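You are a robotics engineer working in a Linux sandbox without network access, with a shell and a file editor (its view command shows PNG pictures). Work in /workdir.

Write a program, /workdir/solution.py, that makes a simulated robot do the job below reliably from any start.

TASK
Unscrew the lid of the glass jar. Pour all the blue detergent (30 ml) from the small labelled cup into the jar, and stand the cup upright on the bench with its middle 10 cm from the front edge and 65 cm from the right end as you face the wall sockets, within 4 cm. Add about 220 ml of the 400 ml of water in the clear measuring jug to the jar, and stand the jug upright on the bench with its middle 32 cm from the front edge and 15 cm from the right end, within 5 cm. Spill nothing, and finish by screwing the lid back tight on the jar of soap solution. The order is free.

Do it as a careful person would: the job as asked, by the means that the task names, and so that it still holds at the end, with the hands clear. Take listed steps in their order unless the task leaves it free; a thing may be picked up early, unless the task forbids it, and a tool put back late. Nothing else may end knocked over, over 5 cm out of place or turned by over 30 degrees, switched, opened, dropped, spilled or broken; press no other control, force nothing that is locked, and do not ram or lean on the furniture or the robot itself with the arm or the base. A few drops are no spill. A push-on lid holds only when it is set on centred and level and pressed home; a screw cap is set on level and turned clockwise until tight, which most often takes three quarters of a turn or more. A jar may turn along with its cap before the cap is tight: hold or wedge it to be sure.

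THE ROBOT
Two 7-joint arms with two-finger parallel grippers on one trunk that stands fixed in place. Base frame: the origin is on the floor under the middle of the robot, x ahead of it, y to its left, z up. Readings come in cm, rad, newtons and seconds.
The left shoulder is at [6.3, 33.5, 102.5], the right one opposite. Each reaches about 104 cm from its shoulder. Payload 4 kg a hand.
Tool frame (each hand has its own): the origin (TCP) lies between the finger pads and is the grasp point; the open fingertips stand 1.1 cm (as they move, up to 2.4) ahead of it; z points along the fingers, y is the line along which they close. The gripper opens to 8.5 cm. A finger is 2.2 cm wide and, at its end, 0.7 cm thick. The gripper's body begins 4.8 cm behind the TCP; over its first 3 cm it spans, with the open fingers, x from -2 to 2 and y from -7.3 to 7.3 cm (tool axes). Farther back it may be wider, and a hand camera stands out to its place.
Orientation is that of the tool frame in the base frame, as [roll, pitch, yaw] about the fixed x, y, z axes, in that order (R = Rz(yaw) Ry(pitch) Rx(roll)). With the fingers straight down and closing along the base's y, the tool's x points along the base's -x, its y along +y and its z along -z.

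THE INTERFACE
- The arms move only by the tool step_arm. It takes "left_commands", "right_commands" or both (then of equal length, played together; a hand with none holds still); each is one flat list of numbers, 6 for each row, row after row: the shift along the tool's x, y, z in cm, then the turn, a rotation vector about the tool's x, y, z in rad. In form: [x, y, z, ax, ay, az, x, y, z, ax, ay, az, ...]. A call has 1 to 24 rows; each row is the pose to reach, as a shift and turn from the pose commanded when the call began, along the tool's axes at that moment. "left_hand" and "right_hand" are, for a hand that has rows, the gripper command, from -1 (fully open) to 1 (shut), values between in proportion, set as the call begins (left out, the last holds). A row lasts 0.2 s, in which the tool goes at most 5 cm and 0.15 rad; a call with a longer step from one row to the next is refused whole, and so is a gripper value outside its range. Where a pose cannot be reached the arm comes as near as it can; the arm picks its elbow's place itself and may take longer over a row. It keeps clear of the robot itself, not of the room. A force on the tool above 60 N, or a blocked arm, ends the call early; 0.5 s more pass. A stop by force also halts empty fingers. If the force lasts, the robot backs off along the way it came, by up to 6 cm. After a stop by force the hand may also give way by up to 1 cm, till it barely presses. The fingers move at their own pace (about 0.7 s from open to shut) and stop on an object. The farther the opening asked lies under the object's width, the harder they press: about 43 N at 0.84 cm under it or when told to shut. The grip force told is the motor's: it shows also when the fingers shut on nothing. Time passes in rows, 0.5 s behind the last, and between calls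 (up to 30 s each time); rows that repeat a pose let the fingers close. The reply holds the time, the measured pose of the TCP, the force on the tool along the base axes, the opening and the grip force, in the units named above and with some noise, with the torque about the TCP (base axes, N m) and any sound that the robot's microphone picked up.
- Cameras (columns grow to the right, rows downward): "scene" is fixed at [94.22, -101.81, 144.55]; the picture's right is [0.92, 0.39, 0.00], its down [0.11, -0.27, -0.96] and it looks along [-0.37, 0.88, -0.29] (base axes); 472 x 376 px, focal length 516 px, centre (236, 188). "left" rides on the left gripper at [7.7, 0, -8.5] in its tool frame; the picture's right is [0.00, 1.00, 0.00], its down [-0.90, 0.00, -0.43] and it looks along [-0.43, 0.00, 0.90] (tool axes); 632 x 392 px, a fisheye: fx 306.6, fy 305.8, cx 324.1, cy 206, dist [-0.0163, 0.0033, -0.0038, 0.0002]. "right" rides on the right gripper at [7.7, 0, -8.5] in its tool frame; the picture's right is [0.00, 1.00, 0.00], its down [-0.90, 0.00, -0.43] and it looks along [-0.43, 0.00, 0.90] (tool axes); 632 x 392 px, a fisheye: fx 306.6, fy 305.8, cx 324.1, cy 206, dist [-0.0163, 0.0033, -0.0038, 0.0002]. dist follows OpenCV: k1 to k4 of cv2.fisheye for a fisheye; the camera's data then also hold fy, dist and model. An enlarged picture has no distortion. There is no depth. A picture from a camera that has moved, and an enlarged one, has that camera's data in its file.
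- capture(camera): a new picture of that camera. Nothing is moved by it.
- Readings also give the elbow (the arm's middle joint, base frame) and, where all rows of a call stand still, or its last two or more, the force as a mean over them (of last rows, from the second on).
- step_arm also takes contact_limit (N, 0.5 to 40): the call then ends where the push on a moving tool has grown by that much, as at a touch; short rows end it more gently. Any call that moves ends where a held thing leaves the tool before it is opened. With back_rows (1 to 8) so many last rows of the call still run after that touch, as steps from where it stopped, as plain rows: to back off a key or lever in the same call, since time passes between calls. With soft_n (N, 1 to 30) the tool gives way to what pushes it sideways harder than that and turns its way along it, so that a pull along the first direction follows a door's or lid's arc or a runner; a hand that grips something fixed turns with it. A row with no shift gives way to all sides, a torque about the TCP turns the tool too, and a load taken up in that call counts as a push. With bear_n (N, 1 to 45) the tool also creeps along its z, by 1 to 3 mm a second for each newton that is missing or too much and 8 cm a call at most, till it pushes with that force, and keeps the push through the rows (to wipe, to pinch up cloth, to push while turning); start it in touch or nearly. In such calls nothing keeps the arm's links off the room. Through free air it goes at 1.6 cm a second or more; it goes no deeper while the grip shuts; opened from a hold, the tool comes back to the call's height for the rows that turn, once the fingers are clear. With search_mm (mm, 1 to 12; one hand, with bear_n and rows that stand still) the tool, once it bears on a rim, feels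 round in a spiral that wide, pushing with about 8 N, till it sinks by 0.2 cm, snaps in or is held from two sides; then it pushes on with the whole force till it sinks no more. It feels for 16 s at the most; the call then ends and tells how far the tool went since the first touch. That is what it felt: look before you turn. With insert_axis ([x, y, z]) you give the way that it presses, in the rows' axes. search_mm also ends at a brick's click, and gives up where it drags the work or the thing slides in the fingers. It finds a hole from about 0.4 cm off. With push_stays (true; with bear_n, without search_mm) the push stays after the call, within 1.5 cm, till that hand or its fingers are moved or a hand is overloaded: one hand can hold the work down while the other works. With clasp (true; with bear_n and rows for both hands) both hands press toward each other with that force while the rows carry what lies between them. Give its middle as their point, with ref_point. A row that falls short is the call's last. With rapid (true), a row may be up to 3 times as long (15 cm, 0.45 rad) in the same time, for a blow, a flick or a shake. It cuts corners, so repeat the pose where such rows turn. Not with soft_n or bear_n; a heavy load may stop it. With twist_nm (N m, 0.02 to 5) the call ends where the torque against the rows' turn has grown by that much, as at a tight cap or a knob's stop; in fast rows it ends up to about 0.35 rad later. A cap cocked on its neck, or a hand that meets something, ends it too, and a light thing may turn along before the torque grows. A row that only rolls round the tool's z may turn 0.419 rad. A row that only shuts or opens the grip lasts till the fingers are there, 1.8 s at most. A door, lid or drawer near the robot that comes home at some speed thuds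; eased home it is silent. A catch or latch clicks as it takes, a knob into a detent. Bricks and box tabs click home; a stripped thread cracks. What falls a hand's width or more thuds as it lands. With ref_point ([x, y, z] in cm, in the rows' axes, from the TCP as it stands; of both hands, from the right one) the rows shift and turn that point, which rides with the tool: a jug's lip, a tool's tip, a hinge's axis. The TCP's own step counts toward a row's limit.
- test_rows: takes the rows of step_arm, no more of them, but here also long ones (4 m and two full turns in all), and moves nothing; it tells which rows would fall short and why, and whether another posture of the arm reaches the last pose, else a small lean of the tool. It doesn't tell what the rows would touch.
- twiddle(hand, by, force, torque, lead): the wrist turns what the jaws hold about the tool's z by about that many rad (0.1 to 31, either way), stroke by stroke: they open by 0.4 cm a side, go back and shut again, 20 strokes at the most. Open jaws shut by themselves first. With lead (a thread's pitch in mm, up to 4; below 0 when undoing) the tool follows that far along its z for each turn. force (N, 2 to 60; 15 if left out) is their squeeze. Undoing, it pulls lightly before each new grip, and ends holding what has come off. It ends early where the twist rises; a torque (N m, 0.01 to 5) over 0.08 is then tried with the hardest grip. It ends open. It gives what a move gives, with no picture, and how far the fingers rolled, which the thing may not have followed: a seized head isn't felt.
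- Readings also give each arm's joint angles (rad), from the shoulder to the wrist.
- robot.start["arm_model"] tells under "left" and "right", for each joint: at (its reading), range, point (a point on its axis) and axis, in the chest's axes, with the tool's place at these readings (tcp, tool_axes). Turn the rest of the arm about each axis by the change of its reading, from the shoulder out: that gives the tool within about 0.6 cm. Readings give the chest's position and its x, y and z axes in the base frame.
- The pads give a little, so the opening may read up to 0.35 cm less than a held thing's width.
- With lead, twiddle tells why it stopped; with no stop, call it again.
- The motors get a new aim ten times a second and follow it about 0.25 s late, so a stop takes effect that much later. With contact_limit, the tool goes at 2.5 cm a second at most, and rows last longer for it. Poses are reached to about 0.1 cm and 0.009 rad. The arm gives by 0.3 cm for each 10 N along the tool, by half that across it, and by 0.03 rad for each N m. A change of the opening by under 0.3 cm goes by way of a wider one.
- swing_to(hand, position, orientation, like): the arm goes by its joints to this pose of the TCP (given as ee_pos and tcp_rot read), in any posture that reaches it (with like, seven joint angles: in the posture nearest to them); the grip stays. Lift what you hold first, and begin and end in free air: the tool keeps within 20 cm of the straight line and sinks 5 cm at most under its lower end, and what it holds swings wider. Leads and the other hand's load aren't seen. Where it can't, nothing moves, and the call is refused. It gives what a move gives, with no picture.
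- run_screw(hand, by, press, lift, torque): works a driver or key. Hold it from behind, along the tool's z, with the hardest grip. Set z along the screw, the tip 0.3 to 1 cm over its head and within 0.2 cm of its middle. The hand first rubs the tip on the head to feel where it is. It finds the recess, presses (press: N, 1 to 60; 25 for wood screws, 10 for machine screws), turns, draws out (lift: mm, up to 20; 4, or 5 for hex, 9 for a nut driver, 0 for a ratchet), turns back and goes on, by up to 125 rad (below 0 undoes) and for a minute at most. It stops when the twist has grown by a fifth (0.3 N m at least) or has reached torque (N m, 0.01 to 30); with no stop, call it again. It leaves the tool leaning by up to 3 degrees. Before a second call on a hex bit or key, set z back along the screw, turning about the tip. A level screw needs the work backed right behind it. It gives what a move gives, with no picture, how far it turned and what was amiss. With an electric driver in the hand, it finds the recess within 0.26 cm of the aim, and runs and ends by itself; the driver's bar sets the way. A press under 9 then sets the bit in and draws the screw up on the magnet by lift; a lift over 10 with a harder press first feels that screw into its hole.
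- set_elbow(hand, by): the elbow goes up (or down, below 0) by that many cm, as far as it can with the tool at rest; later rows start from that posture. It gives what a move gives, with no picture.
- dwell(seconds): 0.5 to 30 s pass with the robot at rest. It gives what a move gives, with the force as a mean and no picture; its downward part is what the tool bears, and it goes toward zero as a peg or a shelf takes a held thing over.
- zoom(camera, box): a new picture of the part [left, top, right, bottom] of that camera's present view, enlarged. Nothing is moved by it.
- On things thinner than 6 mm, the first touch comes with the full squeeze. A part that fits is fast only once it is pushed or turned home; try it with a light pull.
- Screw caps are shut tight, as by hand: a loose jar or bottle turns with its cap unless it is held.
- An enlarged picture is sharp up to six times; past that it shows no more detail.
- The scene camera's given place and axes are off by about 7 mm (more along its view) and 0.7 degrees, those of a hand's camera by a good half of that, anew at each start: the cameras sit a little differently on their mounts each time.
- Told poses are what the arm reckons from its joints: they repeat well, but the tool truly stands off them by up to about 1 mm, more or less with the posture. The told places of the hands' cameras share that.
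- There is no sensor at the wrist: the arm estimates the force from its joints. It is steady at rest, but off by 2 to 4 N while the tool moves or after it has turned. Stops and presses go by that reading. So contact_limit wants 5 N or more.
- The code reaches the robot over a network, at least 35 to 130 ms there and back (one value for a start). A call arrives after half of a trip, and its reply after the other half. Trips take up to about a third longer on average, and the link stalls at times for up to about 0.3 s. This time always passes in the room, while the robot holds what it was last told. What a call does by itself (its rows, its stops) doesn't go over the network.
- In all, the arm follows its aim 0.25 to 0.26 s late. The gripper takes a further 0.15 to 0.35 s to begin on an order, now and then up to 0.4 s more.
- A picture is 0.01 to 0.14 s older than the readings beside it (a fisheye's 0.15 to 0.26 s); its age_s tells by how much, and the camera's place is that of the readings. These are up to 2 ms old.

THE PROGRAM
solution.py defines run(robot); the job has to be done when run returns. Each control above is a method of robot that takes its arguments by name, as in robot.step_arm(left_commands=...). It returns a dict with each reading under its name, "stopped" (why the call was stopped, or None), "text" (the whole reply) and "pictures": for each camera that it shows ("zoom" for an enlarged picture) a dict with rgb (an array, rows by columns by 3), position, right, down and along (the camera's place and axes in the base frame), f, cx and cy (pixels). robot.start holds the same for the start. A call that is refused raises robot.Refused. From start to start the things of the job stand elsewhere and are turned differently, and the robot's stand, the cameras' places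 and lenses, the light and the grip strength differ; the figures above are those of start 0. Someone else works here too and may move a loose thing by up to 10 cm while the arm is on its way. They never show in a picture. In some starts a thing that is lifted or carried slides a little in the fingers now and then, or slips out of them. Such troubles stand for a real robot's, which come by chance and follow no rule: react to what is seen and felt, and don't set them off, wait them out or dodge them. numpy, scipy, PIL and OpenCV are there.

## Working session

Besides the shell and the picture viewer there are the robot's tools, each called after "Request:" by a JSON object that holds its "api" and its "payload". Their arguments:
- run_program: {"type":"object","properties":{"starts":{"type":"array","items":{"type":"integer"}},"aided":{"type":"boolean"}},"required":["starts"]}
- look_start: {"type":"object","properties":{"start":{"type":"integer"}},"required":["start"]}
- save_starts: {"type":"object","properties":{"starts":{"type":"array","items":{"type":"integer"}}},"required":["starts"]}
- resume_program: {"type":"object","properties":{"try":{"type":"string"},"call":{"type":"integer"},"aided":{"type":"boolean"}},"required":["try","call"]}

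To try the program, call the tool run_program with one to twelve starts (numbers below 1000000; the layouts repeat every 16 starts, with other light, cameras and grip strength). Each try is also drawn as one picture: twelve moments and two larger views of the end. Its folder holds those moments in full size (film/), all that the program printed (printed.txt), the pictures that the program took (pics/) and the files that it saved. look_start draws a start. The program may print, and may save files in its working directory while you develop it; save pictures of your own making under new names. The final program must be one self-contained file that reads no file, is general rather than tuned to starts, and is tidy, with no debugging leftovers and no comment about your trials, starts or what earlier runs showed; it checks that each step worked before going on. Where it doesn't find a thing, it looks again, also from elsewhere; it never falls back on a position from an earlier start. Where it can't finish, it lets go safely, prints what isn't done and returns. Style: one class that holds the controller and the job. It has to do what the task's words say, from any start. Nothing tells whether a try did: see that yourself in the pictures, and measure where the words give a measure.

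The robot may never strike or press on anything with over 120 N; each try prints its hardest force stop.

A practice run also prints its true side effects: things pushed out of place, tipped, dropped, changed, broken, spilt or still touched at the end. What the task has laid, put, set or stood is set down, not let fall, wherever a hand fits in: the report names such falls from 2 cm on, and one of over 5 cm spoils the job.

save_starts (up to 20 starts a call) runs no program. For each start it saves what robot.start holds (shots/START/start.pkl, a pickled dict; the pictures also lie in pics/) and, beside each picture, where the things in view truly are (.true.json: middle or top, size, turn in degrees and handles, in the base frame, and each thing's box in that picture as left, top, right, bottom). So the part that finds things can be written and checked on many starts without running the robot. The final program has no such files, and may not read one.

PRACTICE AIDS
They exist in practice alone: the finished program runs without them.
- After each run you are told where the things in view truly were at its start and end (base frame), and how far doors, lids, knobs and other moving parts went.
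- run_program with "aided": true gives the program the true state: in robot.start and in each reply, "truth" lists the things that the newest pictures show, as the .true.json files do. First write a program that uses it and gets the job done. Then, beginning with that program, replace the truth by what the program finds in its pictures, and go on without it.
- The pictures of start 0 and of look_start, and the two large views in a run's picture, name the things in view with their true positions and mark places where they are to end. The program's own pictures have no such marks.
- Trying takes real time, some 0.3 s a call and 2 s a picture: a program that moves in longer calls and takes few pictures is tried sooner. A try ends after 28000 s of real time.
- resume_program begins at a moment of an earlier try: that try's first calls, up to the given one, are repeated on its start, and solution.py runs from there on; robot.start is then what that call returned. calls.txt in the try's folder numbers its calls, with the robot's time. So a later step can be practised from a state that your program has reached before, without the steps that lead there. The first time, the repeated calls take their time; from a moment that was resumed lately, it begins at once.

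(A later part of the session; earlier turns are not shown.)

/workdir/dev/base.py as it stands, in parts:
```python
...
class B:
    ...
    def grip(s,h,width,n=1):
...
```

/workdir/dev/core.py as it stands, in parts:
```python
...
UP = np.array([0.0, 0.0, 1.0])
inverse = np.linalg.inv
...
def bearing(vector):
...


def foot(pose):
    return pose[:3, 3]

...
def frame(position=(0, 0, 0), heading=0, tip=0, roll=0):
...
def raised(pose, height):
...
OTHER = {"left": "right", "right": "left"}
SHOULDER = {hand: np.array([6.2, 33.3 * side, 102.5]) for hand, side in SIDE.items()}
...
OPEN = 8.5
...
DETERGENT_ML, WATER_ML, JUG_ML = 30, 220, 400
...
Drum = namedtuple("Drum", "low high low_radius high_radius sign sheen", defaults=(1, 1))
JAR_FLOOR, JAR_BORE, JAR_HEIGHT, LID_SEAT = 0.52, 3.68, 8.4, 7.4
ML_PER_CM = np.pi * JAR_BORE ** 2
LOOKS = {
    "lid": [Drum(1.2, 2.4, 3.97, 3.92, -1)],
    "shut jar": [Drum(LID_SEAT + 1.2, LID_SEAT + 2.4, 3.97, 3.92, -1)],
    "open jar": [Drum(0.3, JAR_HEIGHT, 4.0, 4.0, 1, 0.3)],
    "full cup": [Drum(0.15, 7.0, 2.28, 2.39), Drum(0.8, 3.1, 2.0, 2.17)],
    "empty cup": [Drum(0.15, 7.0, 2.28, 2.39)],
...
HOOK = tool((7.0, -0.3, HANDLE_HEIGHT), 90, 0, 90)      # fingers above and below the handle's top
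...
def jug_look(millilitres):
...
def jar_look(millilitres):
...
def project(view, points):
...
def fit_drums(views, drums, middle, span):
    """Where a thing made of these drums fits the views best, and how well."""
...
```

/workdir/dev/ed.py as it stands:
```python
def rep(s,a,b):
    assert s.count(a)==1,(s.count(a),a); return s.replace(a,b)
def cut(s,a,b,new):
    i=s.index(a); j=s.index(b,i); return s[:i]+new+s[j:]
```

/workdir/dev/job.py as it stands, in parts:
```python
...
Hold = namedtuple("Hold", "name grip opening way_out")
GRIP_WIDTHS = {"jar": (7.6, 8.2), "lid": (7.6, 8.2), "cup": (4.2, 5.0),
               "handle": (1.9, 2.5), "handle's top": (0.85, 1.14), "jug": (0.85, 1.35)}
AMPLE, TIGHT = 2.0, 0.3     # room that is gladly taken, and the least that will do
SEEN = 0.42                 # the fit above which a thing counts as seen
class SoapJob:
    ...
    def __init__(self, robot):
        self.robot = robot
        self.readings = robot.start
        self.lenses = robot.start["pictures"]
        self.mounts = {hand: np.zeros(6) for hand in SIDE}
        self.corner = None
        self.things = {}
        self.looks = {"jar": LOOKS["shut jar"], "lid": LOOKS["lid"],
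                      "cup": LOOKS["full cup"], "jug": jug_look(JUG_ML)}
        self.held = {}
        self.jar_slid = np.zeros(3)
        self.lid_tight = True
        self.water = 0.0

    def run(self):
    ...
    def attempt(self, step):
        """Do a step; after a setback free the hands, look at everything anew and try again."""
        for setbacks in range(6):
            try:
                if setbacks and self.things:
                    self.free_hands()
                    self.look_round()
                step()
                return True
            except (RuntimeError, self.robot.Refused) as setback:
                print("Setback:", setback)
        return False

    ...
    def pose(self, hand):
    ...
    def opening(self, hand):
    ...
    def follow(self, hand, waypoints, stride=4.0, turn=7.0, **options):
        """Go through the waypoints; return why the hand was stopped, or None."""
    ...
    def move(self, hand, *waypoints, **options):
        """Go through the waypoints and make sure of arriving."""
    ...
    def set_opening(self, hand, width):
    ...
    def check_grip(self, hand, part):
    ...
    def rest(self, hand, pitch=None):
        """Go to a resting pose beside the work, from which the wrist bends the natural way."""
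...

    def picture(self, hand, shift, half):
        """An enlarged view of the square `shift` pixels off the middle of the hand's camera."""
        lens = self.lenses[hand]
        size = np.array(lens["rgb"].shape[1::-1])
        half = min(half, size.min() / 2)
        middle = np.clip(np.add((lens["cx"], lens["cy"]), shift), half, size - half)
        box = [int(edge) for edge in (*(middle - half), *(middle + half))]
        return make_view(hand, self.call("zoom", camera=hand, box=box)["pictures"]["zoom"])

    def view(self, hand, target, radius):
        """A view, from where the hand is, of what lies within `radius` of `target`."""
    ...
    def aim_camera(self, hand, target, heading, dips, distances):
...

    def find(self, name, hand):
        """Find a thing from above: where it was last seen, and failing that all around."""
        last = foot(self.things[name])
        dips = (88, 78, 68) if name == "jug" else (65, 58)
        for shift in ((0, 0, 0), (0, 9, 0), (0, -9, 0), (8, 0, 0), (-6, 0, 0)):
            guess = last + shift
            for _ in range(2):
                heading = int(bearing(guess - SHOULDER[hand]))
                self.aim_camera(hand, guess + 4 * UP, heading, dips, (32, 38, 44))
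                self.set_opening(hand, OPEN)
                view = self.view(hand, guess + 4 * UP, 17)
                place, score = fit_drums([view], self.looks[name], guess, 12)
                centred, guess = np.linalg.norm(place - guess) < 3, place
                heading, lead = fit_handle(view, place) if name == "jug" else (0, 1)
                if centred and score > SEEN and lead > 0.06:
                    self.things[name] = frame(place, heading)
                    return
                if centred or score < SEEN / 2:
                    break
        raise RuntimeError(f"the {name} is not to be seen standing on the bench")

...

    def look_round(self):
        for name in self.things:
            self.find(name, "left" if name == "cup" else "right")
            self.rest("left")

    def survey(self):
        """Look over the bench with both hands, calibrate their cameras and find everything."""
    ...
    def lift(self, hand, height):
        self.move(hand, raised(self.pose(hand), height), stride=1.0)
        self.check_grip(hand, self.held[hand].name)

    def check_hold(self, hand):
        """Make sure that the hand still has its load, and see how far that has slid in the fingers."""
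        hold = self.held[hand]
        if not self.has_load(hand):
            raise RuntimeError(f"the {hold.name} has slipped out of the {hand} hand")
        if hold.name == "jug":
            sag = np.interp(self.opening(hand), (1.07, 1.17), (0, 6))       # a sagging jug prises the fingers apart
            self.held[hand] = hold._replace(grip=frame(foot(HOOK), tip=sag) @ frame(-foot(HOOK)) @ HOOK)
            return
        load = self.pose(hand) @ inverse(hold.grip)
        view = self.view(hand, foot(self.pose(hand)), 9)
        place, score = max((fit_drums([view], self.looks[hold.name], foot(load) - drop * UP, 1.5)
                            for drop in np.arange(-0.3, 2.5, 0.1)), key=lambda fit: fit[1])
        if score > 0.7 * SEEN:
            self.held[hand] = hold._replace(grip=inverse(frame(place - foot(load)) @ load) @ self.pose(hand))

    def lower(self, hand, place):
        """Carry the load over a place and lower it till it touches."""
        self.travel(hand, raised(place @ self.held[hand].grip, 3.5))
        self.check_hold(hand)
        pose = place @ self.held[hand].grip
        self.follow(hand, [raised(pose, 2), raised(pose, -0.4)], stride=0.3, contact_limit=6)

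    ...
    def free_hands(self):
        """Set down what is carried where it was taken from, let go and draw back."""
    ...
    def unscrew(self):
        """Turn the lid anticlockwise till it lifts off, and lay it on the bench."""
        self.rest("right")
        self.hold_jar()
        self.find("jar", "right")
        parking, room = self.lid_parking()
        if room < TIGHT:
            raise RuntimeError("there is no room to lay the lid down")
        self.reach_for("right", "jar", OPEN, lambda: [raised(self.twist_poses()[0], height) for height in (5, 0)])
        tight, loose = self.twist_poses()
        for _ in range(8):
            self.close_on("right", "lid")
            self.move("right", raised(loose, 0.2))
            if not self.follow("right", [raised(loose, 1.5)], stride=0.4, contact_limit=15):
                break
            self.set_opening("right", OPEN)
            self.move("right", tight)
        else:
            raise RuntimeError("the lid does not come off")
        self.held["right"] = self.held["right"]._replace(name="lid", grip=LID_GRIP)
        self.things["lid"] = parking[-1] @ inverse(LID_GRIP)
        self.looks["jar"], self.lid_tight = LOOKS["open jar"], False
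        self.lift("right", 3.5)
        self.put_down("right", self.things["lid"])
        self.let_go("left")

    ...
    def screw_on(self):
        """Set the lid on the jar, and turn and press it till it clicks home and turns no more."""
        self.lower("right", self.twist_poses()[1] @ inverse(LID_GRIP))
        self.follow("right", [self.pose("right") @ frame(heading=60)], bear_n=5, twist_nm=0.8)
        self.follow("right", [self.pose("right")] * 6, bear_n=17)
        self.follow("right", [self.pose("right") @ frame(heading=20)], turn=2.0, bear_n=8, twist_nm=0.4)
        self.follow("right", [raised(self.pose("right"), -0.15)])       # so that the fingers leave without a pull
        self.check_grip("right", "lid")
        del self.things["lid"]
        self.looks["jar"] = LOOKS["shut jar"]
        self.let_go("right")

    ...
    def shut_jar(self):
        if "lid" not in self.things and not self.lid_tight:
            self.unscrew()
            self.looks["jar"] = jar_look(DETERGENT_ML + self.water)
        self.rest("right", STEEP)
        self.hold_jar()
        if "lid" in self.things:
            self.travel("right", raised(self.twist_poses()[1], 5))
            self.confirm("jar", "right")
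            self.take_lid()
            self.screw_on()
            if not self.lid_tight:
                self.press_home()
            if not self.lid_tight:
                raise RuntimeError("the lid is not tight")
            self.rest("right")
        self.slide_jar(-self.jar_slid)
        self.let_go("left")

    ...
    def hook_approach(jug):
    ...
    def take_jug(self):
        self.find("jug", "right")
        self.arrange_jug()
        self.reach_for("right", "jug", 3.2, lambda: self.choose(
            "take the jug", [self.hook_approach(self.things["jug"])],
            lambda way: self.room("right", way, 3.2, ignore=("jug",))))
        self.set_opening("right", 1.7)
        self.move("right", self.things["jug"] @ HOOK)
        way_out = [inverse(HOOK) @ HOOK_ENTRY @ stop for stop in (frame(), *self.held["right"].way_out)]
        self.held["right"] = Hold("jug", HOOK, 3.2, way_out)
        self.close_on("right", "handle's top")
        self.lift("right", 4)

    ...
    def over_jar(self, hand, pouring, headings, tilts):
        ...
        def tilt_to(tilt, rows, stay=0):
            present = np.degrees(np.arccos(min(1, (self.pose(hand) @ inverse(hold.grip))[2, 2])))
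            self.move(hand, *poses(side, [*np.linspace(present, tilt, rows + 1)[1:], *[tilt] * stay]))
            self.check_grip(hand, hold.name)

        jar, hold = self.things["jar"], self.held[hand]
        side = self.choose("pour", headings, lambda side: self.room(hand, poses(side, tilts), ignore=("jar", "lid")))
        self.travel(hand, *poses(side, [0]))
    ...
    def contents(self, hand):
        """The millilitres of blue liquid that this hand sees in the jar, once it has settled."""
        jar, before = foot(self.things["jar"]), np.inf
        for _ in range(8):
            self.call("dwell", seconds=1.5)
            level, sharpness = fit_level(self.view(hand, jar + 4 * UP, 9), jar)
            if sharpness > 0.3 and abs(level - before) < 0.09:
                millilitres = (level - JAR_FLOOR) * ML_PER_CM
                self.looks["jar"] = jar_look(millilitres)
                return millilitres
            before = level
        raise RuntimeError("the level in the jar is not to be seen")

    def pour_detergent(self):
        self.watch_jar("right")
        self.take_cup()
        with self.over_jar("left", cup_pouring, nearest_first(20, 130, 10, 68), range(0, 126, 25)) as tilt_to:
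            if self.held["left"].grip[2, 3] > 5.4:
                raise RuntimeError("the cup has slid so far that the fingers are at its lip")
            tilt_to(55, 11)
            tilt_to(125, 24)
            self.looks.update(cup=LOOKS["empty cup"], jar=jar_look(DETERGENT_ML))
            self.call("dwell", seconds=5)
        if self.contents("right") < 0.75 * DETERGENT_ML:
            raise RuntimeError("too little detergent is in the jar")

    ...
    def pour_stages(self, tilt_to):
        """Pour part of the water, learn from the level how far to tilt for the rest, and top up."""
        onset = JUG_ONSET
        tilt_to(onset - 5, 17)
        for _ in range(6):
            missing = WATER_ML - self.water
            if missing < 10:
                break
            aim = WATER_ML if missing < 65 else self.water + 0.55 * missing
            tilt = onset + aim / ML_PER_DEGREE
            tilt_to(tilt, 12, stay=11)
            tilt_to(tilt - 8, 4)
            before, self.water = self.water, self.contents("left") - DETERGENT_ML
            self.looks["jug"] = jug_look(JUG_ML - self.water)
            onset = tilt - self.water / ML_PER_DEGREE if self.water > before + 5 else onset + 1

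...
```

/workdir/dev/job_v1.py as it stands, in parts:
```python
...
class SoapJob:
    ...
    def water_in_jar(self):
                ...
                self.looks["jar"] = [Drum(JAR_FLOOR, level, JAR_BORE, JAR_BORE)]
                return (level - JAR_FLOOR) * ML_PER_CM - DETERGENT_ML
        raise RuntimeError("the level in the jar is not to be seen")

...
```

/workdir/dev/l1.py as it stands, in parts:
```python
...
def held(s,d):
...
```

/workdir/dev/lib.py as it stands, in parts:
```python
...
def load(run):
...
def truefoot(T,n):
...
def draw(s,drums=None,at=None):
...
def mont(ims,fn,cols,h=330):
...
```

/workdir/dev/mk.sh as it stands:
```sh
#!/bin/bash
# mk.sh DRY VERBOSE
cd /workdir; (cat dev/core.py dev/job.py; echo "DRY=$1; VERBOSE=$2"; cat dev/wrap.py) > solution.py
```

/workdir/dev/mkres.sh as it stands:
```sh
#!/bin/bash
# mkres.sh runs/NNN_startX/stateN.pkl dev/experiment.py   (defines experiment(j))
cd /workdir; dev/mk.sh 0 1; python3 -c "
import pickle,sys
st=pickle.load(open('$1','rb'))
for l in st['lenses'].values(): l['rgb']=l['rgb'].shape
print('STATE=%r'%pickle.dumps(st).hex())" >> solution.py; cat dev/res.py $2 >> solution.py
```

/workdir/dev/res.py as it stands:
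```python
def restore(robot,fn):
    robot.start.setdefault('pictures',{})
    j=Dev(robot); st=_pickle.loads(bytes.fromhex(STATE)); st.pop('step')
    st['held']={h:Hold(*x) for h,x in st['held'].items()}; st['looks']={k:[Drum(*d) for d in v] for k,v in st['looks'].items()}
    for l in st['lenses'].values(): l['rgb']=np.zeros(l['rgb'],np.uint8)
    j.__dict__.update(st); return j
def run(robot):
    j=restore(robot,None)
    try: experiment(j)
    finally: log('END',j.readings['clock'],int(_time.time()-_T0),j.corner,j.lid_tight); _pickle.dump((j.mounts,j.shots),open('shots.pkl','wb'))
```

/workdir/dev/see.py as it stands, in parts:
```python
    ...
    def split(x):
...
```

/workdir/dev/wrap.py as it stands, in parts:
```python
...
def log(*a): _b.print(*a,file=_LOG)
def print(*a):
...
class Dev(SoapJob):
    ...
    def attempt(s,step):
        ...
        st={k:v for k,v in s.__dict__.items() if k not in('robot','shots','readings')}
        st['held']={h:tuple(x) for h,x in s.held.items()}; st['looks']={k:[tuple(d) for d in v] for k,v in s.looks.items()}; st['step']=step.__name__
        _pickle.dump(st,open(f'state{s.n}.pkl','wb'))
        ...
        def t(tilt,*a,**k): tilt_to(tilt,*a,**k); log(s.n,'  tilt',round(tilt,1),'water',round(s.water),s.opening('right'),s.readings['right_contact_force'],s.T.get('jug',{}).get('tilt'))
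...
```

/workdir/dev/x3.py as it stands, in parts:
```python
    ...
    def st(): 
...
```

Request:
{"api": "resume_program", "payload": {"try": "027_start170", "call": 178, "aided": true}}

```text
start 170: the program crashed; ended at 265 s after 0 calls; force stops 0; side effects: coin jar was pushed out of place; picture: runs/028_start170/film.png
truly, at the start (base frame, cm): coin jar middle [62.8, 6.0, 94.2], turned -134.0 degrees; detergent cup middle [61.0, 21.2, 93.5], turned 141.0 degrees; measuring jug middle [62.4, -27.4, 97.2], turned 177.0 degrees; lid middle [62.8, 6.0, 98.7], turned -134.0 degrees; spray bottle trigger middle [73.3, 24.5, 112.5], turned to -0.0 degrees (shut 0.0, open 20.0)
truly, at the end (base frame, cm): coin jar middle [58.0, 2.7, 94.2], turned -132.0 degrees; detergent cup middle [60.2, 32.7, 93.5], turned 131.0 degrees; measuring jug middle [58.9, -19.4, 97.2], turned -41.0 degrees; lid middle [66.3, -7.4, 91.3], turned -83.0 degrees; spray bottle trigger middle [73.3, 24.5, 112.5], turned to -0.0 degrees (shut 0.0, open 20.0); bath start key middle [78.2, 2.5, 94.6], slid to -0.0 (shut 0.0, open 0.3); spray bottle middle [77.0, 24.5, 103.5], turned 0.0 degrees; board eraser middle [101.0, -25.0, 91.4], turned -10.0 degrees
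truly, parts that move: spray bottle trigger turns from 0 (shut) to 20 (open) degrees: -0 at the start, -0 to -0 on the way, -0 at the end; test stand speed knob turns from 0 (shut) to 270 (open) degrees: 0 at the start, 0 to 0 on the way, 0 at the end; bath start key slides from 0 (shut) to 3 (open) mm: -0 at the start, -0 to -0 on the way, -0 at the end; test flywheel turns from 0 (shut) to 360 (open) degrees: -0 at the start, -0 to -0 on the way, -0 at the end; right side bench drawer slides from 0 (shut) to 415 (open) mm: 0 at the start, 0 to 0 on the way, 0 at the end; kitchen scale tare button slides from 0 (shut) to 2 (open) mm: -0 at the start, -0 to -0 on the way, -0 at the end
Traceback (most recent call last):
  File "solution.py", line 1242, in run
    try: experiment(j)
         ~~~~~~~~~~^^^
  File "solution.py", line 1251, in experiment
    home=J(); log('home',foot(home),j.T['jug']['yaw'])
  File "solution.py", line 1247, in J
    t=j.T['jug']; p=j.true('jug'); p[2]=90; return frame(p,t['yaw'])
      ~~~^^^^^^^
KeyError: 'jug'
```

```bash
cd /workdir; grep -E "RES|home|STOP" runs/028*/log.txt | cut -c1-200
```

```text
(no output)
```

```bash
cd /workdir; sed -i "s/^    home=J();/    j.view(h,foot(j.things['jug'])+5*UP,12); home=J();/" dev/x3.py; dev/mkres.sh runs/027_start170/state148.pkl dev/x3.py
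```

```text
(no output)
```

Request:
{"api": "resume_program", "payload": {"try": "027_start170", "call": 178, "aided": true}}

```text
start 170: the program ran to its end; ended at 384 s after 79 calls; force stops 0; side effects: coin jar was pushed out of place; picture: runs/029_start170/film.png
truly, at the start (base frame, cm): coin jar middle [62.8, 6.0, 94.2], turned -134.0 degrees; detergent cup middle [61.0, 21.2, 93.5], turned 141.0 degrees; measuring jug middle [62.4, -27.4, 97.2], turned 177.0 degrees; lid middle [62.8, 6.0, 98.7], turned -134.0 degrees; spray bottle trigger middle [73.3, 24.5, 112.5], turned to -0.0 degrees (shut 0.0, open 20.0)
truly, at the end (base frame, cm): coin jar middle [58.0, 2.7, 94.2], turned -132.0 degrees; detergent cup middle [60.2, 32.7, 93.5], turned 131.0 degrees; side bench top top [82.1, 42.0, 90.0], turned -90.0 degrees; measuring jug middle [58.8, -19.3, 97.2], turned -41.0 degrees; lid middle [66.3, -7.4, 91.3], turned -83.0 degrees; spray bottle trigger middle [73.3, 24.5, 112.5], turned to -0.0 degrees (shut 0.0, open 20.0); bath start key middle [78.2, 2.5, 94.6], slid to -0.0 (shut 0.0, open 0.3); spray bottle middle [77.0, 24.5, 103.5], turned 0.0 degrees; board eraser middle [101.0, -25.0, 91.4], turned -10.0 degrees; bath lid middle [85.0, 8.0, 105.0], turned -90.0 degrees; ultrasonic bath middle [85.0, 8.0, 96.8], turned -90.0 degrees
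truly, parts that move: spray bottle trigger turns from 0 (shut) to 20 (open) degrees: -0 at the start, -0 to -0 on the way, -0 at the end; bath start key slides from 0 (shut) to 3 (open) mm: -0 at the start, -0 to -0 on the way, -0 at the end; right side bench drawer slides from 0 (shut) to 415 (open) mm: 0 at the start, 0 to 0 on the way, 0 at the end
```

```bash
cd /workdir; grep -E "RES|home|STOP" runs/029*/log.txt | cut -c1-200
```

```text
home [ 57.84 -18.48  90.  ] -41.0
RES A 0 w3.19 t0 y-41 r7.37 | w1.73 t0 y-41 r7.35 | w1.73 t0 y-41 r7.20 | w1.03 t0 y-41 r7.19 | w1.03 t1 y-41 r7.09
RES A 0.3 w3.17 t0 y-41 r7.10 | w1.76 t0 y-41 r7.08 | w1.84 t0 y-41 r7.07 | w1.63 t0 y-41 r7.06 | w1.63 t2 y-41 r6.85
RES A -0.3 w3.19 t0 y-68 r7.54 | w1.68 t0 y-68 r7.57 | w1.68 t0 y-68 r7.40 | w1.08 t0 y-68 r7.38 | w1.08 t2 y-68 r7.15
RES C 0 w3.19 t0 y-43 r7.38 | w1.99 t0 y-43 r7.73 | w1.99 t1 y-43 r7.11 | w1.03 t0 y-43 r7.20 | w1.03 t1 y-43 r7.01
RES C 0.3 w3.17 t0 y-41 r7.05 | w1.96 t0 y-41 r7.35 | w1.96 t1 y-41 r7.06 | w1.03 t0 y-41 r7.18 | w1.03 t1 y-40 r7.09
RES C 0.55 w3.17 t0 y-31 r6.72 | w1.96 t0 y-31 r7.02 | w1.96 t1 y-31 r6.78 | w1.08 t0 y-30 r6.81 | w1.08 t1 y-30 r6.73
RES C -0.3 w3.24 t0 y-31 r7.66 | w2.04 t0 y-31 r7.98 | w2.04 t0 y-31 r7.15 | w1.03 t0 y-31 r7.17 | w1.03 t1 y-31 r7.01
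RES C -0.55 w3.17 t0 y-41 r7.91 | w1.96 t0 y-41 r8.02 | w1.96 t1 y-41 r7.12 | w1.03 t0 y-41 r7.23 | w1.03 t1 y-41 r7.08
```

```bash
cd /workdir/dev; cat > t2.py <<'E'
from ed import *
c=open('core.py').read(); s=open('job.py').read()
s=rep(s,'''        self.set_opening("right", 1.7)
        self.move("right", self.things["jug"] @ HOOK)
''','''        # The upper finger has to come down outside the jug's rim before it is brought up against it.
        clear, *against = (self.things["jug"] @ frame((out, 0, up)) @ HOOK
                           for out, up in ((0.75, -0.3), (0.1, -0.3), (-0.25, 0)))
        self.move("right", clear, stride=0.3)
        self.set_opening("right", 2.0)
        self.move("right", *against, stride=0.3)
''')
open('core.py','w').write(c); open('job.py','w').write(s)
E
python3 t2.py; cat > x4.py <<'E'
def experiment(j):
    h='right'; j.things['jug']=frame((57.6,-35.87,90),-67.5)
    stops=j.hook_approach(j.things['jug'])
    j.held[h]=Hold('jug',HOOK,3.2,[inverse(j.things['jug']@HOOK)@s for s in stops[::-1]])
    call=j.call
    def c(control,**a):
        r=call(control,**a); t=j.T.get('jug')
        if control=='step_arm': log('ST',j.opening(h),r['right_gripper_force'],r['right_ee_pos'],r['right_contact_force'],r['right_ft_torque'],t['centre'],t['tilt'],t['yaw'],t['foot_top_z'])
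        return r
    j.call=c
    j.view(h,foot(j.things['jug'])+8*UP,14); j.follow(h,[raised(j.pose(h),4)],stride=1.0); j.view(h,foot(j.things['jug'])+12*UP,14)
    j.free_hands()
E
cd ..; ls runs/027_start161/state*; dev/mkres.sh $(ls runs/027_start161/state1[45]*.pkl | tail -1) dev/x4.py
```

```text
runs/027_start161/state0.pkl
runs/027_start161/state131.pkl
runs/027_start161/state146.pkl
runs/027_start161/state289.pkl
runs/027_start161/state30.pkl
runs/027_start161/state303.pkl
runs/027_start161/state347.pkl
runs/027_start161/state94.pkl
```

Request:
{"api": "resume_program", "payload": {"try": "027_start161", "call": 182, "aided": true}}

```text
start 161: the program ran to its end; ended at 325 s after 15 calls; force stops 0; side effects: none; picture: runs/030_start161/film.png
truly, at the start (base frame, cm): coin jar middle [61.2, -15.4, 94.2], turned 0.0 degrees; detergent cup middle [61.9, 8.1, 93.5], turned -169.0 degrees; measuring jug middle [62.5, -35.5, 97.2], turned 170.0 degrees; spray bottle trigger middle [73.3, 14.5, 112.5], turned to -0.0 degrees (shut 0.0, open 20.0); lid middle [61.2, -15.4, 98.7], turned 0.0 degrees
truly, at the end (base frame, cm): coin jar middle [61.2, -15.4, 94.2], turned 0.0 degrees; detergent cup middle [60.0, 21.8, 93.5], turned -170.0 degrees; measuring jug middle [58.9, -36.7, 97.2], turned -75.0 degrees; spray bottle trigger middle [73.3, 14.5, 112.5], turned to -0.0 degrees (shut 0.0, open 20.0); sponge middle [62.1, 45.0, 91.6]; lid middle [67.6, -25.4, 91.3], turned -21.0 degrees; test stand run key middle [76.7, 33.1, 94.3], slid to -0.0 (shut 0.0, open 0.3); test stand speed knob middle [76.2, 26.5, 93.9], turned to 0.0 degrees (shut 0.0, open 270.0); kitchen scale tare button middle [58.4, 60.5, 91.9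], slid to -0.0 (shut 0.0, open 0.2); test flywheel middle [85.0, 34.0, 100.0], turned to -0.0 degrees (shut 0.0, open 360.0); spray bottle middle [77.0, 14.5, 103.5], turned 0.0 degrees; motor test stand middle [85.0, 34.0, 94.2], turned -90.0 degrees; kitchen scale middle [67.0, 66.0, 90.9], turned -90.0 degrees
truly, parts that move: spray bottle trigger turns from 0 (shut) to 20 (open) degrees: -0 at the start, -0 to -0 on the way, -0 at the end; test stand speed knob turns from 0 (shut) to 270 (open) degrees: 0 at the start, 0 to 0 on the way, 0 at the end; bath start key slides from 0 (shut) to 3 (open) mm: -0 at the start, -0 to -0 on the way, -0 at the end; test flywheel turns from 0 (shut) to 360 (open) degrees: -0 at the start, -0 to -0 on the way, -0 at the end; right side bench drawer slides from 0 (shut) to 415 (open) mm: 0 at the start, 0 to 0 on the way, 0 at the end; kitchen scale tare button slides from 0 (shut) to 2 (open) mm: -0 at the start, -0 to -0 on the way, -0 at the end; test stand run key slides from 0 (shut) to 3 (open) mm: -0 at the start, -0 to -0 on the way, -0 at the end
```

```bash
cd /workdir; cat runs/030*/log.txt | cut -c1-200 | head -14; cd dev; python3 - <<'E'
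exec(open('lib.py').read())
mont([draw(s) for s in load('030*').values()],'m.png',2,500)
E
```

```text
148    inhand jug [-5.66  6.08  0.58] tilt 0 w 1.04 view/picture
149    inhand jug [-2.86  7.98  0.8 ] tilt 27 w 1.93 
ST 1.93 14.4 [59.95, -42.53, 107.29] [0.6, -1.5, -1.0] [-0.09, 0.0, 0.05] [59.6, -39.6, 99.3] 27 -80.0 [88.7, 109.9]
150    SLID jug [-4.98  7.13  1.21] tilt 12 w 1.28 view
ST 1.28 36.7 [60.03, -42.53, 106.79] [0.9, -1.5, -0.3] [-0.04, 0.09, 0.28] [59.2, -37.4, 99.7] 11 -75.0 [90.7, 108.6]
153   hold jug seen [ 0.54 -1.31 -0.65] err [-0.65 -1.26  0.46] tilt 11 0
ST 1.28 36.8 [59.94, -42.4, 103.91] [0.1, 0.1, 0.5] [0.07, -0.15, -0.04] [58.8, -36.4, 97.6] 3 -75.0 [89.8, 105.3]
155    MOVED jug [58.8, -36.4, 97.6] -75.0 -> [58.9, -36.7, 97.2] -75.0 0 free_hands/put_down/let_go/set_opening L [42.87, -0.32, 117.24] R [59.96, -42.43, 103.88]
ST 3.2 0.2 [59.96, -42.43, 103.88] [-1.0, -1.3, 1.1] [-0.31, -0.02, 0.04] [58.9, -36.7, 97.2] 0 -75.0 [90.0, 104.5]
ST 3.2 0.1 [51.2, -47.51, 112.66] [-0.6, -0.2, -2.0] [-0.04, -0.34, -0.09] [58.9, -36.7, 97.2] 0 -75.0 [90.0, 104.5]
ST 3.2 0.0 [52.96, -35.95, 121.04] [-0.8, -1.7, 1.1] [-0.48, -0.3, 0.62] [58.9, -36.7, 97.2] 0 -75.0 [90.0, 104.5]
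ST 3.2 0.2 [52.97, -35.96, 121.03] [-1.8, -1.6, 0.4] [-0.58, -0.36, 0.57] [58.9, -36.7, 97.2] 0 -75.0 [90.0, 104.5]
161    SWING free_hands/rest
END 324.7 549 [ 50.   -43.25  90.  ] False
```

View /workdir/dev/m.png

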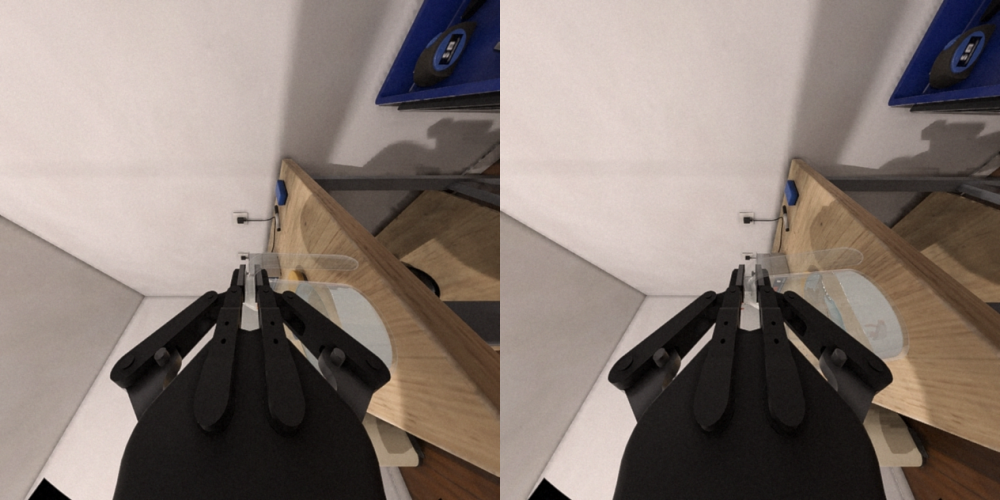

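```bash
cd /workdir/dev; cat > t2.py <<'E'
from ed import *
c=open('core.py').read(); s=open('job.py').read()
s=rep(s,'''"jug": (0.85, 1.35)}
''','''"jug": (0.85, 1.2)}
HIGHEST_GRIPS = {"lid": 3.25, "cup": 5.4, "jug": 14.0}
JUG_SAG = ((1.07, 1.17, 1.28, 1.93), (0, 6, 11, 27))    # openings to which it prises the fingers, and its tilts
''')
s=cut(s,'''        self.looks = {"jar"''','''        self.held = {}''','')
s=rep(s,"        self.water = 0.0\n","        self.detergent = self.water = 0.0\n")
s=rep(s,'''    def picture(self, hand, shift, half):''','''    def look_of(self, name):
        """The drums that a thing shows at this point of the job."""
        if name == "jug":
            return jug_look(JUG_ML - self.water)
        if name == "cup":
            return LOOKS["empty cup" if self.detergent else "full cup"]
        if name == "jar" and "lid" in self.things:
            return jar_look(self.detergent + self.water) if self.detergent else LOOKS["open jar"]
        return LOOKS["lid" if name == "lid" else "shut jar"]

    def picture(self, hand, shift, half):''')
s=s.replace("self.looks[name]","self.look_of(name)").replace("self.looks[hold.name]","self.look_of(hold.name)")
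s=rep(s,'''        self.looks["jar"], self.lid_tight = LOOKS["open jar"], False''','''        self.lid_tight = False''')
s=rep(s,'''        self.looks["jar"] = LOOKS["shut jar"]\n''','')
s=rep(s,'''            self.looks["jar"] = jar_look(DETERGENT_ML + self.water)\n''','')
s=rep(s,'''                millilitres = (level - JAR_FLOOR) * ML_PER_CM
                self.looks["jar"] = jar_look(millilitres)
                return millilitres
''','''                return (level - JAR_FLOOR) * ML_PER_CM
''')
s=rep(s,'''            self.looks.update(cup=LOOKS["empty cup"], jar=jar_look(DETERGENT_ML))''','''            self.detergent = DETERGENT_ML''')
s=rep(s,'''            self.looks["jug"] = jug_look(JUG_ML - self.water)\n''','')
s=rep(s,'''            if self.held["left"].grip[2, 3] > 5.4:
                raise RuntimeError("the cup has slid so far that the fingers are at its lip")
''','')
s=rep(s,'''        self.check_grip(hand, hold.name)
        self.check_hold(hand)
        hold = self.held[hand]
''','''        self.check_seat(hand)
        hold = self.held[hand]
''')
s=rep(s,"        self.check_grip(hand, self.held[hand].name)\n","        self.check_seat(hand)\n")
s=rep(s,"            sag = np.interp(self.opening(hand), (1.07, 1.17), (0, 6))       # a sagging jug prises the fingers apart\n","            sag = np.interp(self.opening(hand), *JUG_SAG)\n")
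s=rep(s,'''    def lower(self, hand, place):''','''    def check_seat(self, hand):
        """Make sure that the load still sits well enough in the fingers to work with it."""
        self.check_hold(hand)
        hold = self.held[hand]
        self.check_grip(hand, hold.name)
        if hold.grip[2, 3] > HIGHEST_GRIPS[hold.name]:
            raise RuntimeError(f"the {hold.name} has slid too far down in the {hand} hand")

    def lower(self, hand, place):''')
s=cut(s,'''    def find(self, name, hand):''','''                place, score = fit_drums([view]''','''    def view_from_above(self, hand, place, dips=(65, 58)):
        self.aim_camera(hand, place + 4 * UP, int(bearing(place - SHOULDER[hand])), dips, (32, 38, 44))
        self.set_opening(hand, OPEN)
        return self.view(hand, place + 4 * UP, 17)

    def find(self, name, hand):
        """Find a thing from above: where it was last seen, and failing that all around."""
        last = foot(self.things[name])
        for shift in ((0, 0, 0), (0, 9, 0), (0, -9, 0), (8, 0, 0), (-6, 0, 0)):
            guess = last + shift
            for _ in range(2):
                view = self.view_from_above(hand, guess, steeply=name == "jug")
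''')
s=rep(s,'''dips=(65, 58)):
''','''steeply=False):
        dips = (88, 78, 68) if steeply else (65, 58)
''')
s=rep(s,'''    def look_round(self):
''','''    def look_round(self):
        """Find everything anew; a lid that was taken off may have fallen back on the jar."""
        jar = foot(self.things["jar"])
        if "lid" in self.things and fit_drums([self.view_from_above("right", jar)], LOOKS["shut jar"], jar, 1)[1] > SEEN:
            del self.things["lid"]
''')
open('core.py','w').write(c); open('job.py','w').write(s)
w=open('wrap.py').read(); w=rep(w," st['looks']={k:[tuple(d) for d in v] for k,v in s.looks.items()};",""); w=rep(w,"        if t:\n            L=","        if not t: log(s.n,'  hold',h.name,foot(h.grip),s.opening(hand),max(_last['fits'],default=0))\n        if t:\n            L="); open('wrap.py','w').write(w)
w=open('res.py').read(); w=rep(w,"; st['looks']={k:[Drum(*d) for d in v] for k,v in st['looks'].items()}",""); open('res.py','w').write(w)
E
python3 t2.py; grep -n "self.looks" job.py; cat > t1.py <<'E'
exec(open('lib.py').read())
R={True:[],False:[]}; ims=[]
for d in sorted(glob.glob('/workdir/runs/02[134]*')):
    S=load(d.split('/')[-1])
    for n,s in S.items():
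        if 'stand_cup' in s['where'] and 'check_hold' in s['where'] and len(ims)<4 and d[-12:-9]!='021': ims.append(draw(s))
        if 'jar' not in s['T'] or 'lid' not in s['T'] or 'find' not in s['where']: continue
        f=truefoot(s['T'],'jar'); px=project(s['view'],f+4*UP)
        if abs(px-316).max()>40: continue
        on=s['T']['lid']['centre'][2]>96
        R[on].append(round(float(fit_drums([s['view']],LOOKS['shut jar'],f,1)[1]),2))
print(sorted(R[True])[:6],sorted(R[False])[-12:]); mont(ims,'m.png',4,380)
E
python3 t1.py
```

```text
[0.54, 0.56, 0.84, 0.84, 0.85, 0.85] [0.19, 0.2, 0.2, 0.2, 0.21, 0.21, 0.21, 0.21, 0.21, 0.21, 0.22, 0.26]
```

View /workdir/dev/m.png

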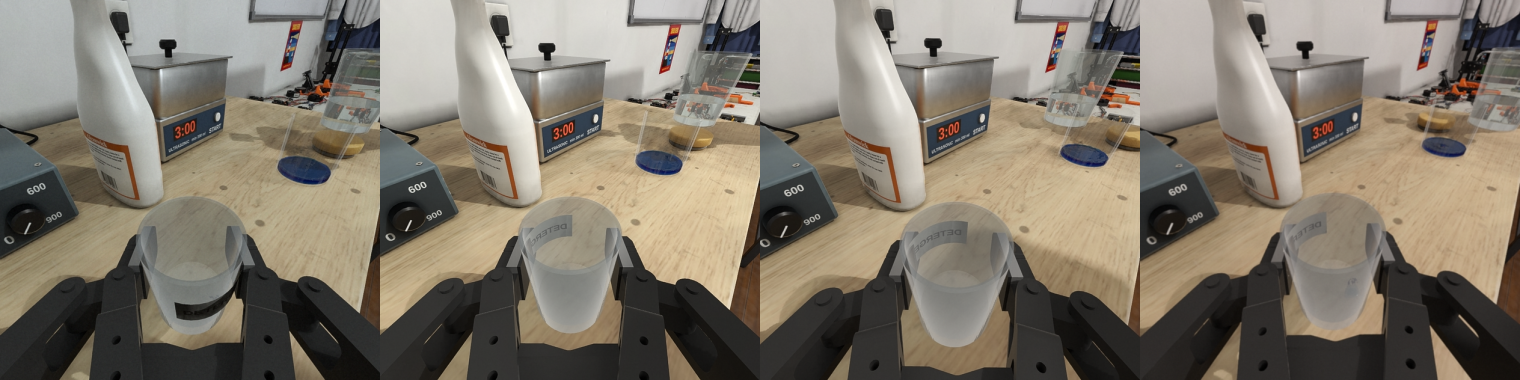

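```bash
cd /workdir/dev; cat > t2.py <<'E'
from ed import *
s=open('job.py').read()
s=rep(s,'''            self.find(name, "left" if name == "cup" else "right")
            self.rest("left")
''','''            hand = "left" if name == "cup" else "right"
            self.rest(OTHER[hand])
            self.find(name, hand)
''')
s=rep(s,'''        self.rest("left")
        self.look_round()
''','''        self.look_round()
''')
s=rep(s,"np.arange(-0.3, 2.5, 0.1)","np.arange(-0.3, 3.3, 0.1)")
open('job.py','w').write(s)
E
python3 t2.py; python3 fake.py | grep -oE '^[0-9]+ [0-9]+s|[a-z_]+: .*' | tr '\n' ' '; ./mk.sh 0 0
```

```text
0 2s 1 2s 2 2s 3 2s 4 2s 5 4s 6 4s 7 2s 8 2s 9 2s 10 4s 11 2s 12 3s 13 2s 14 2s 15 2s 
```

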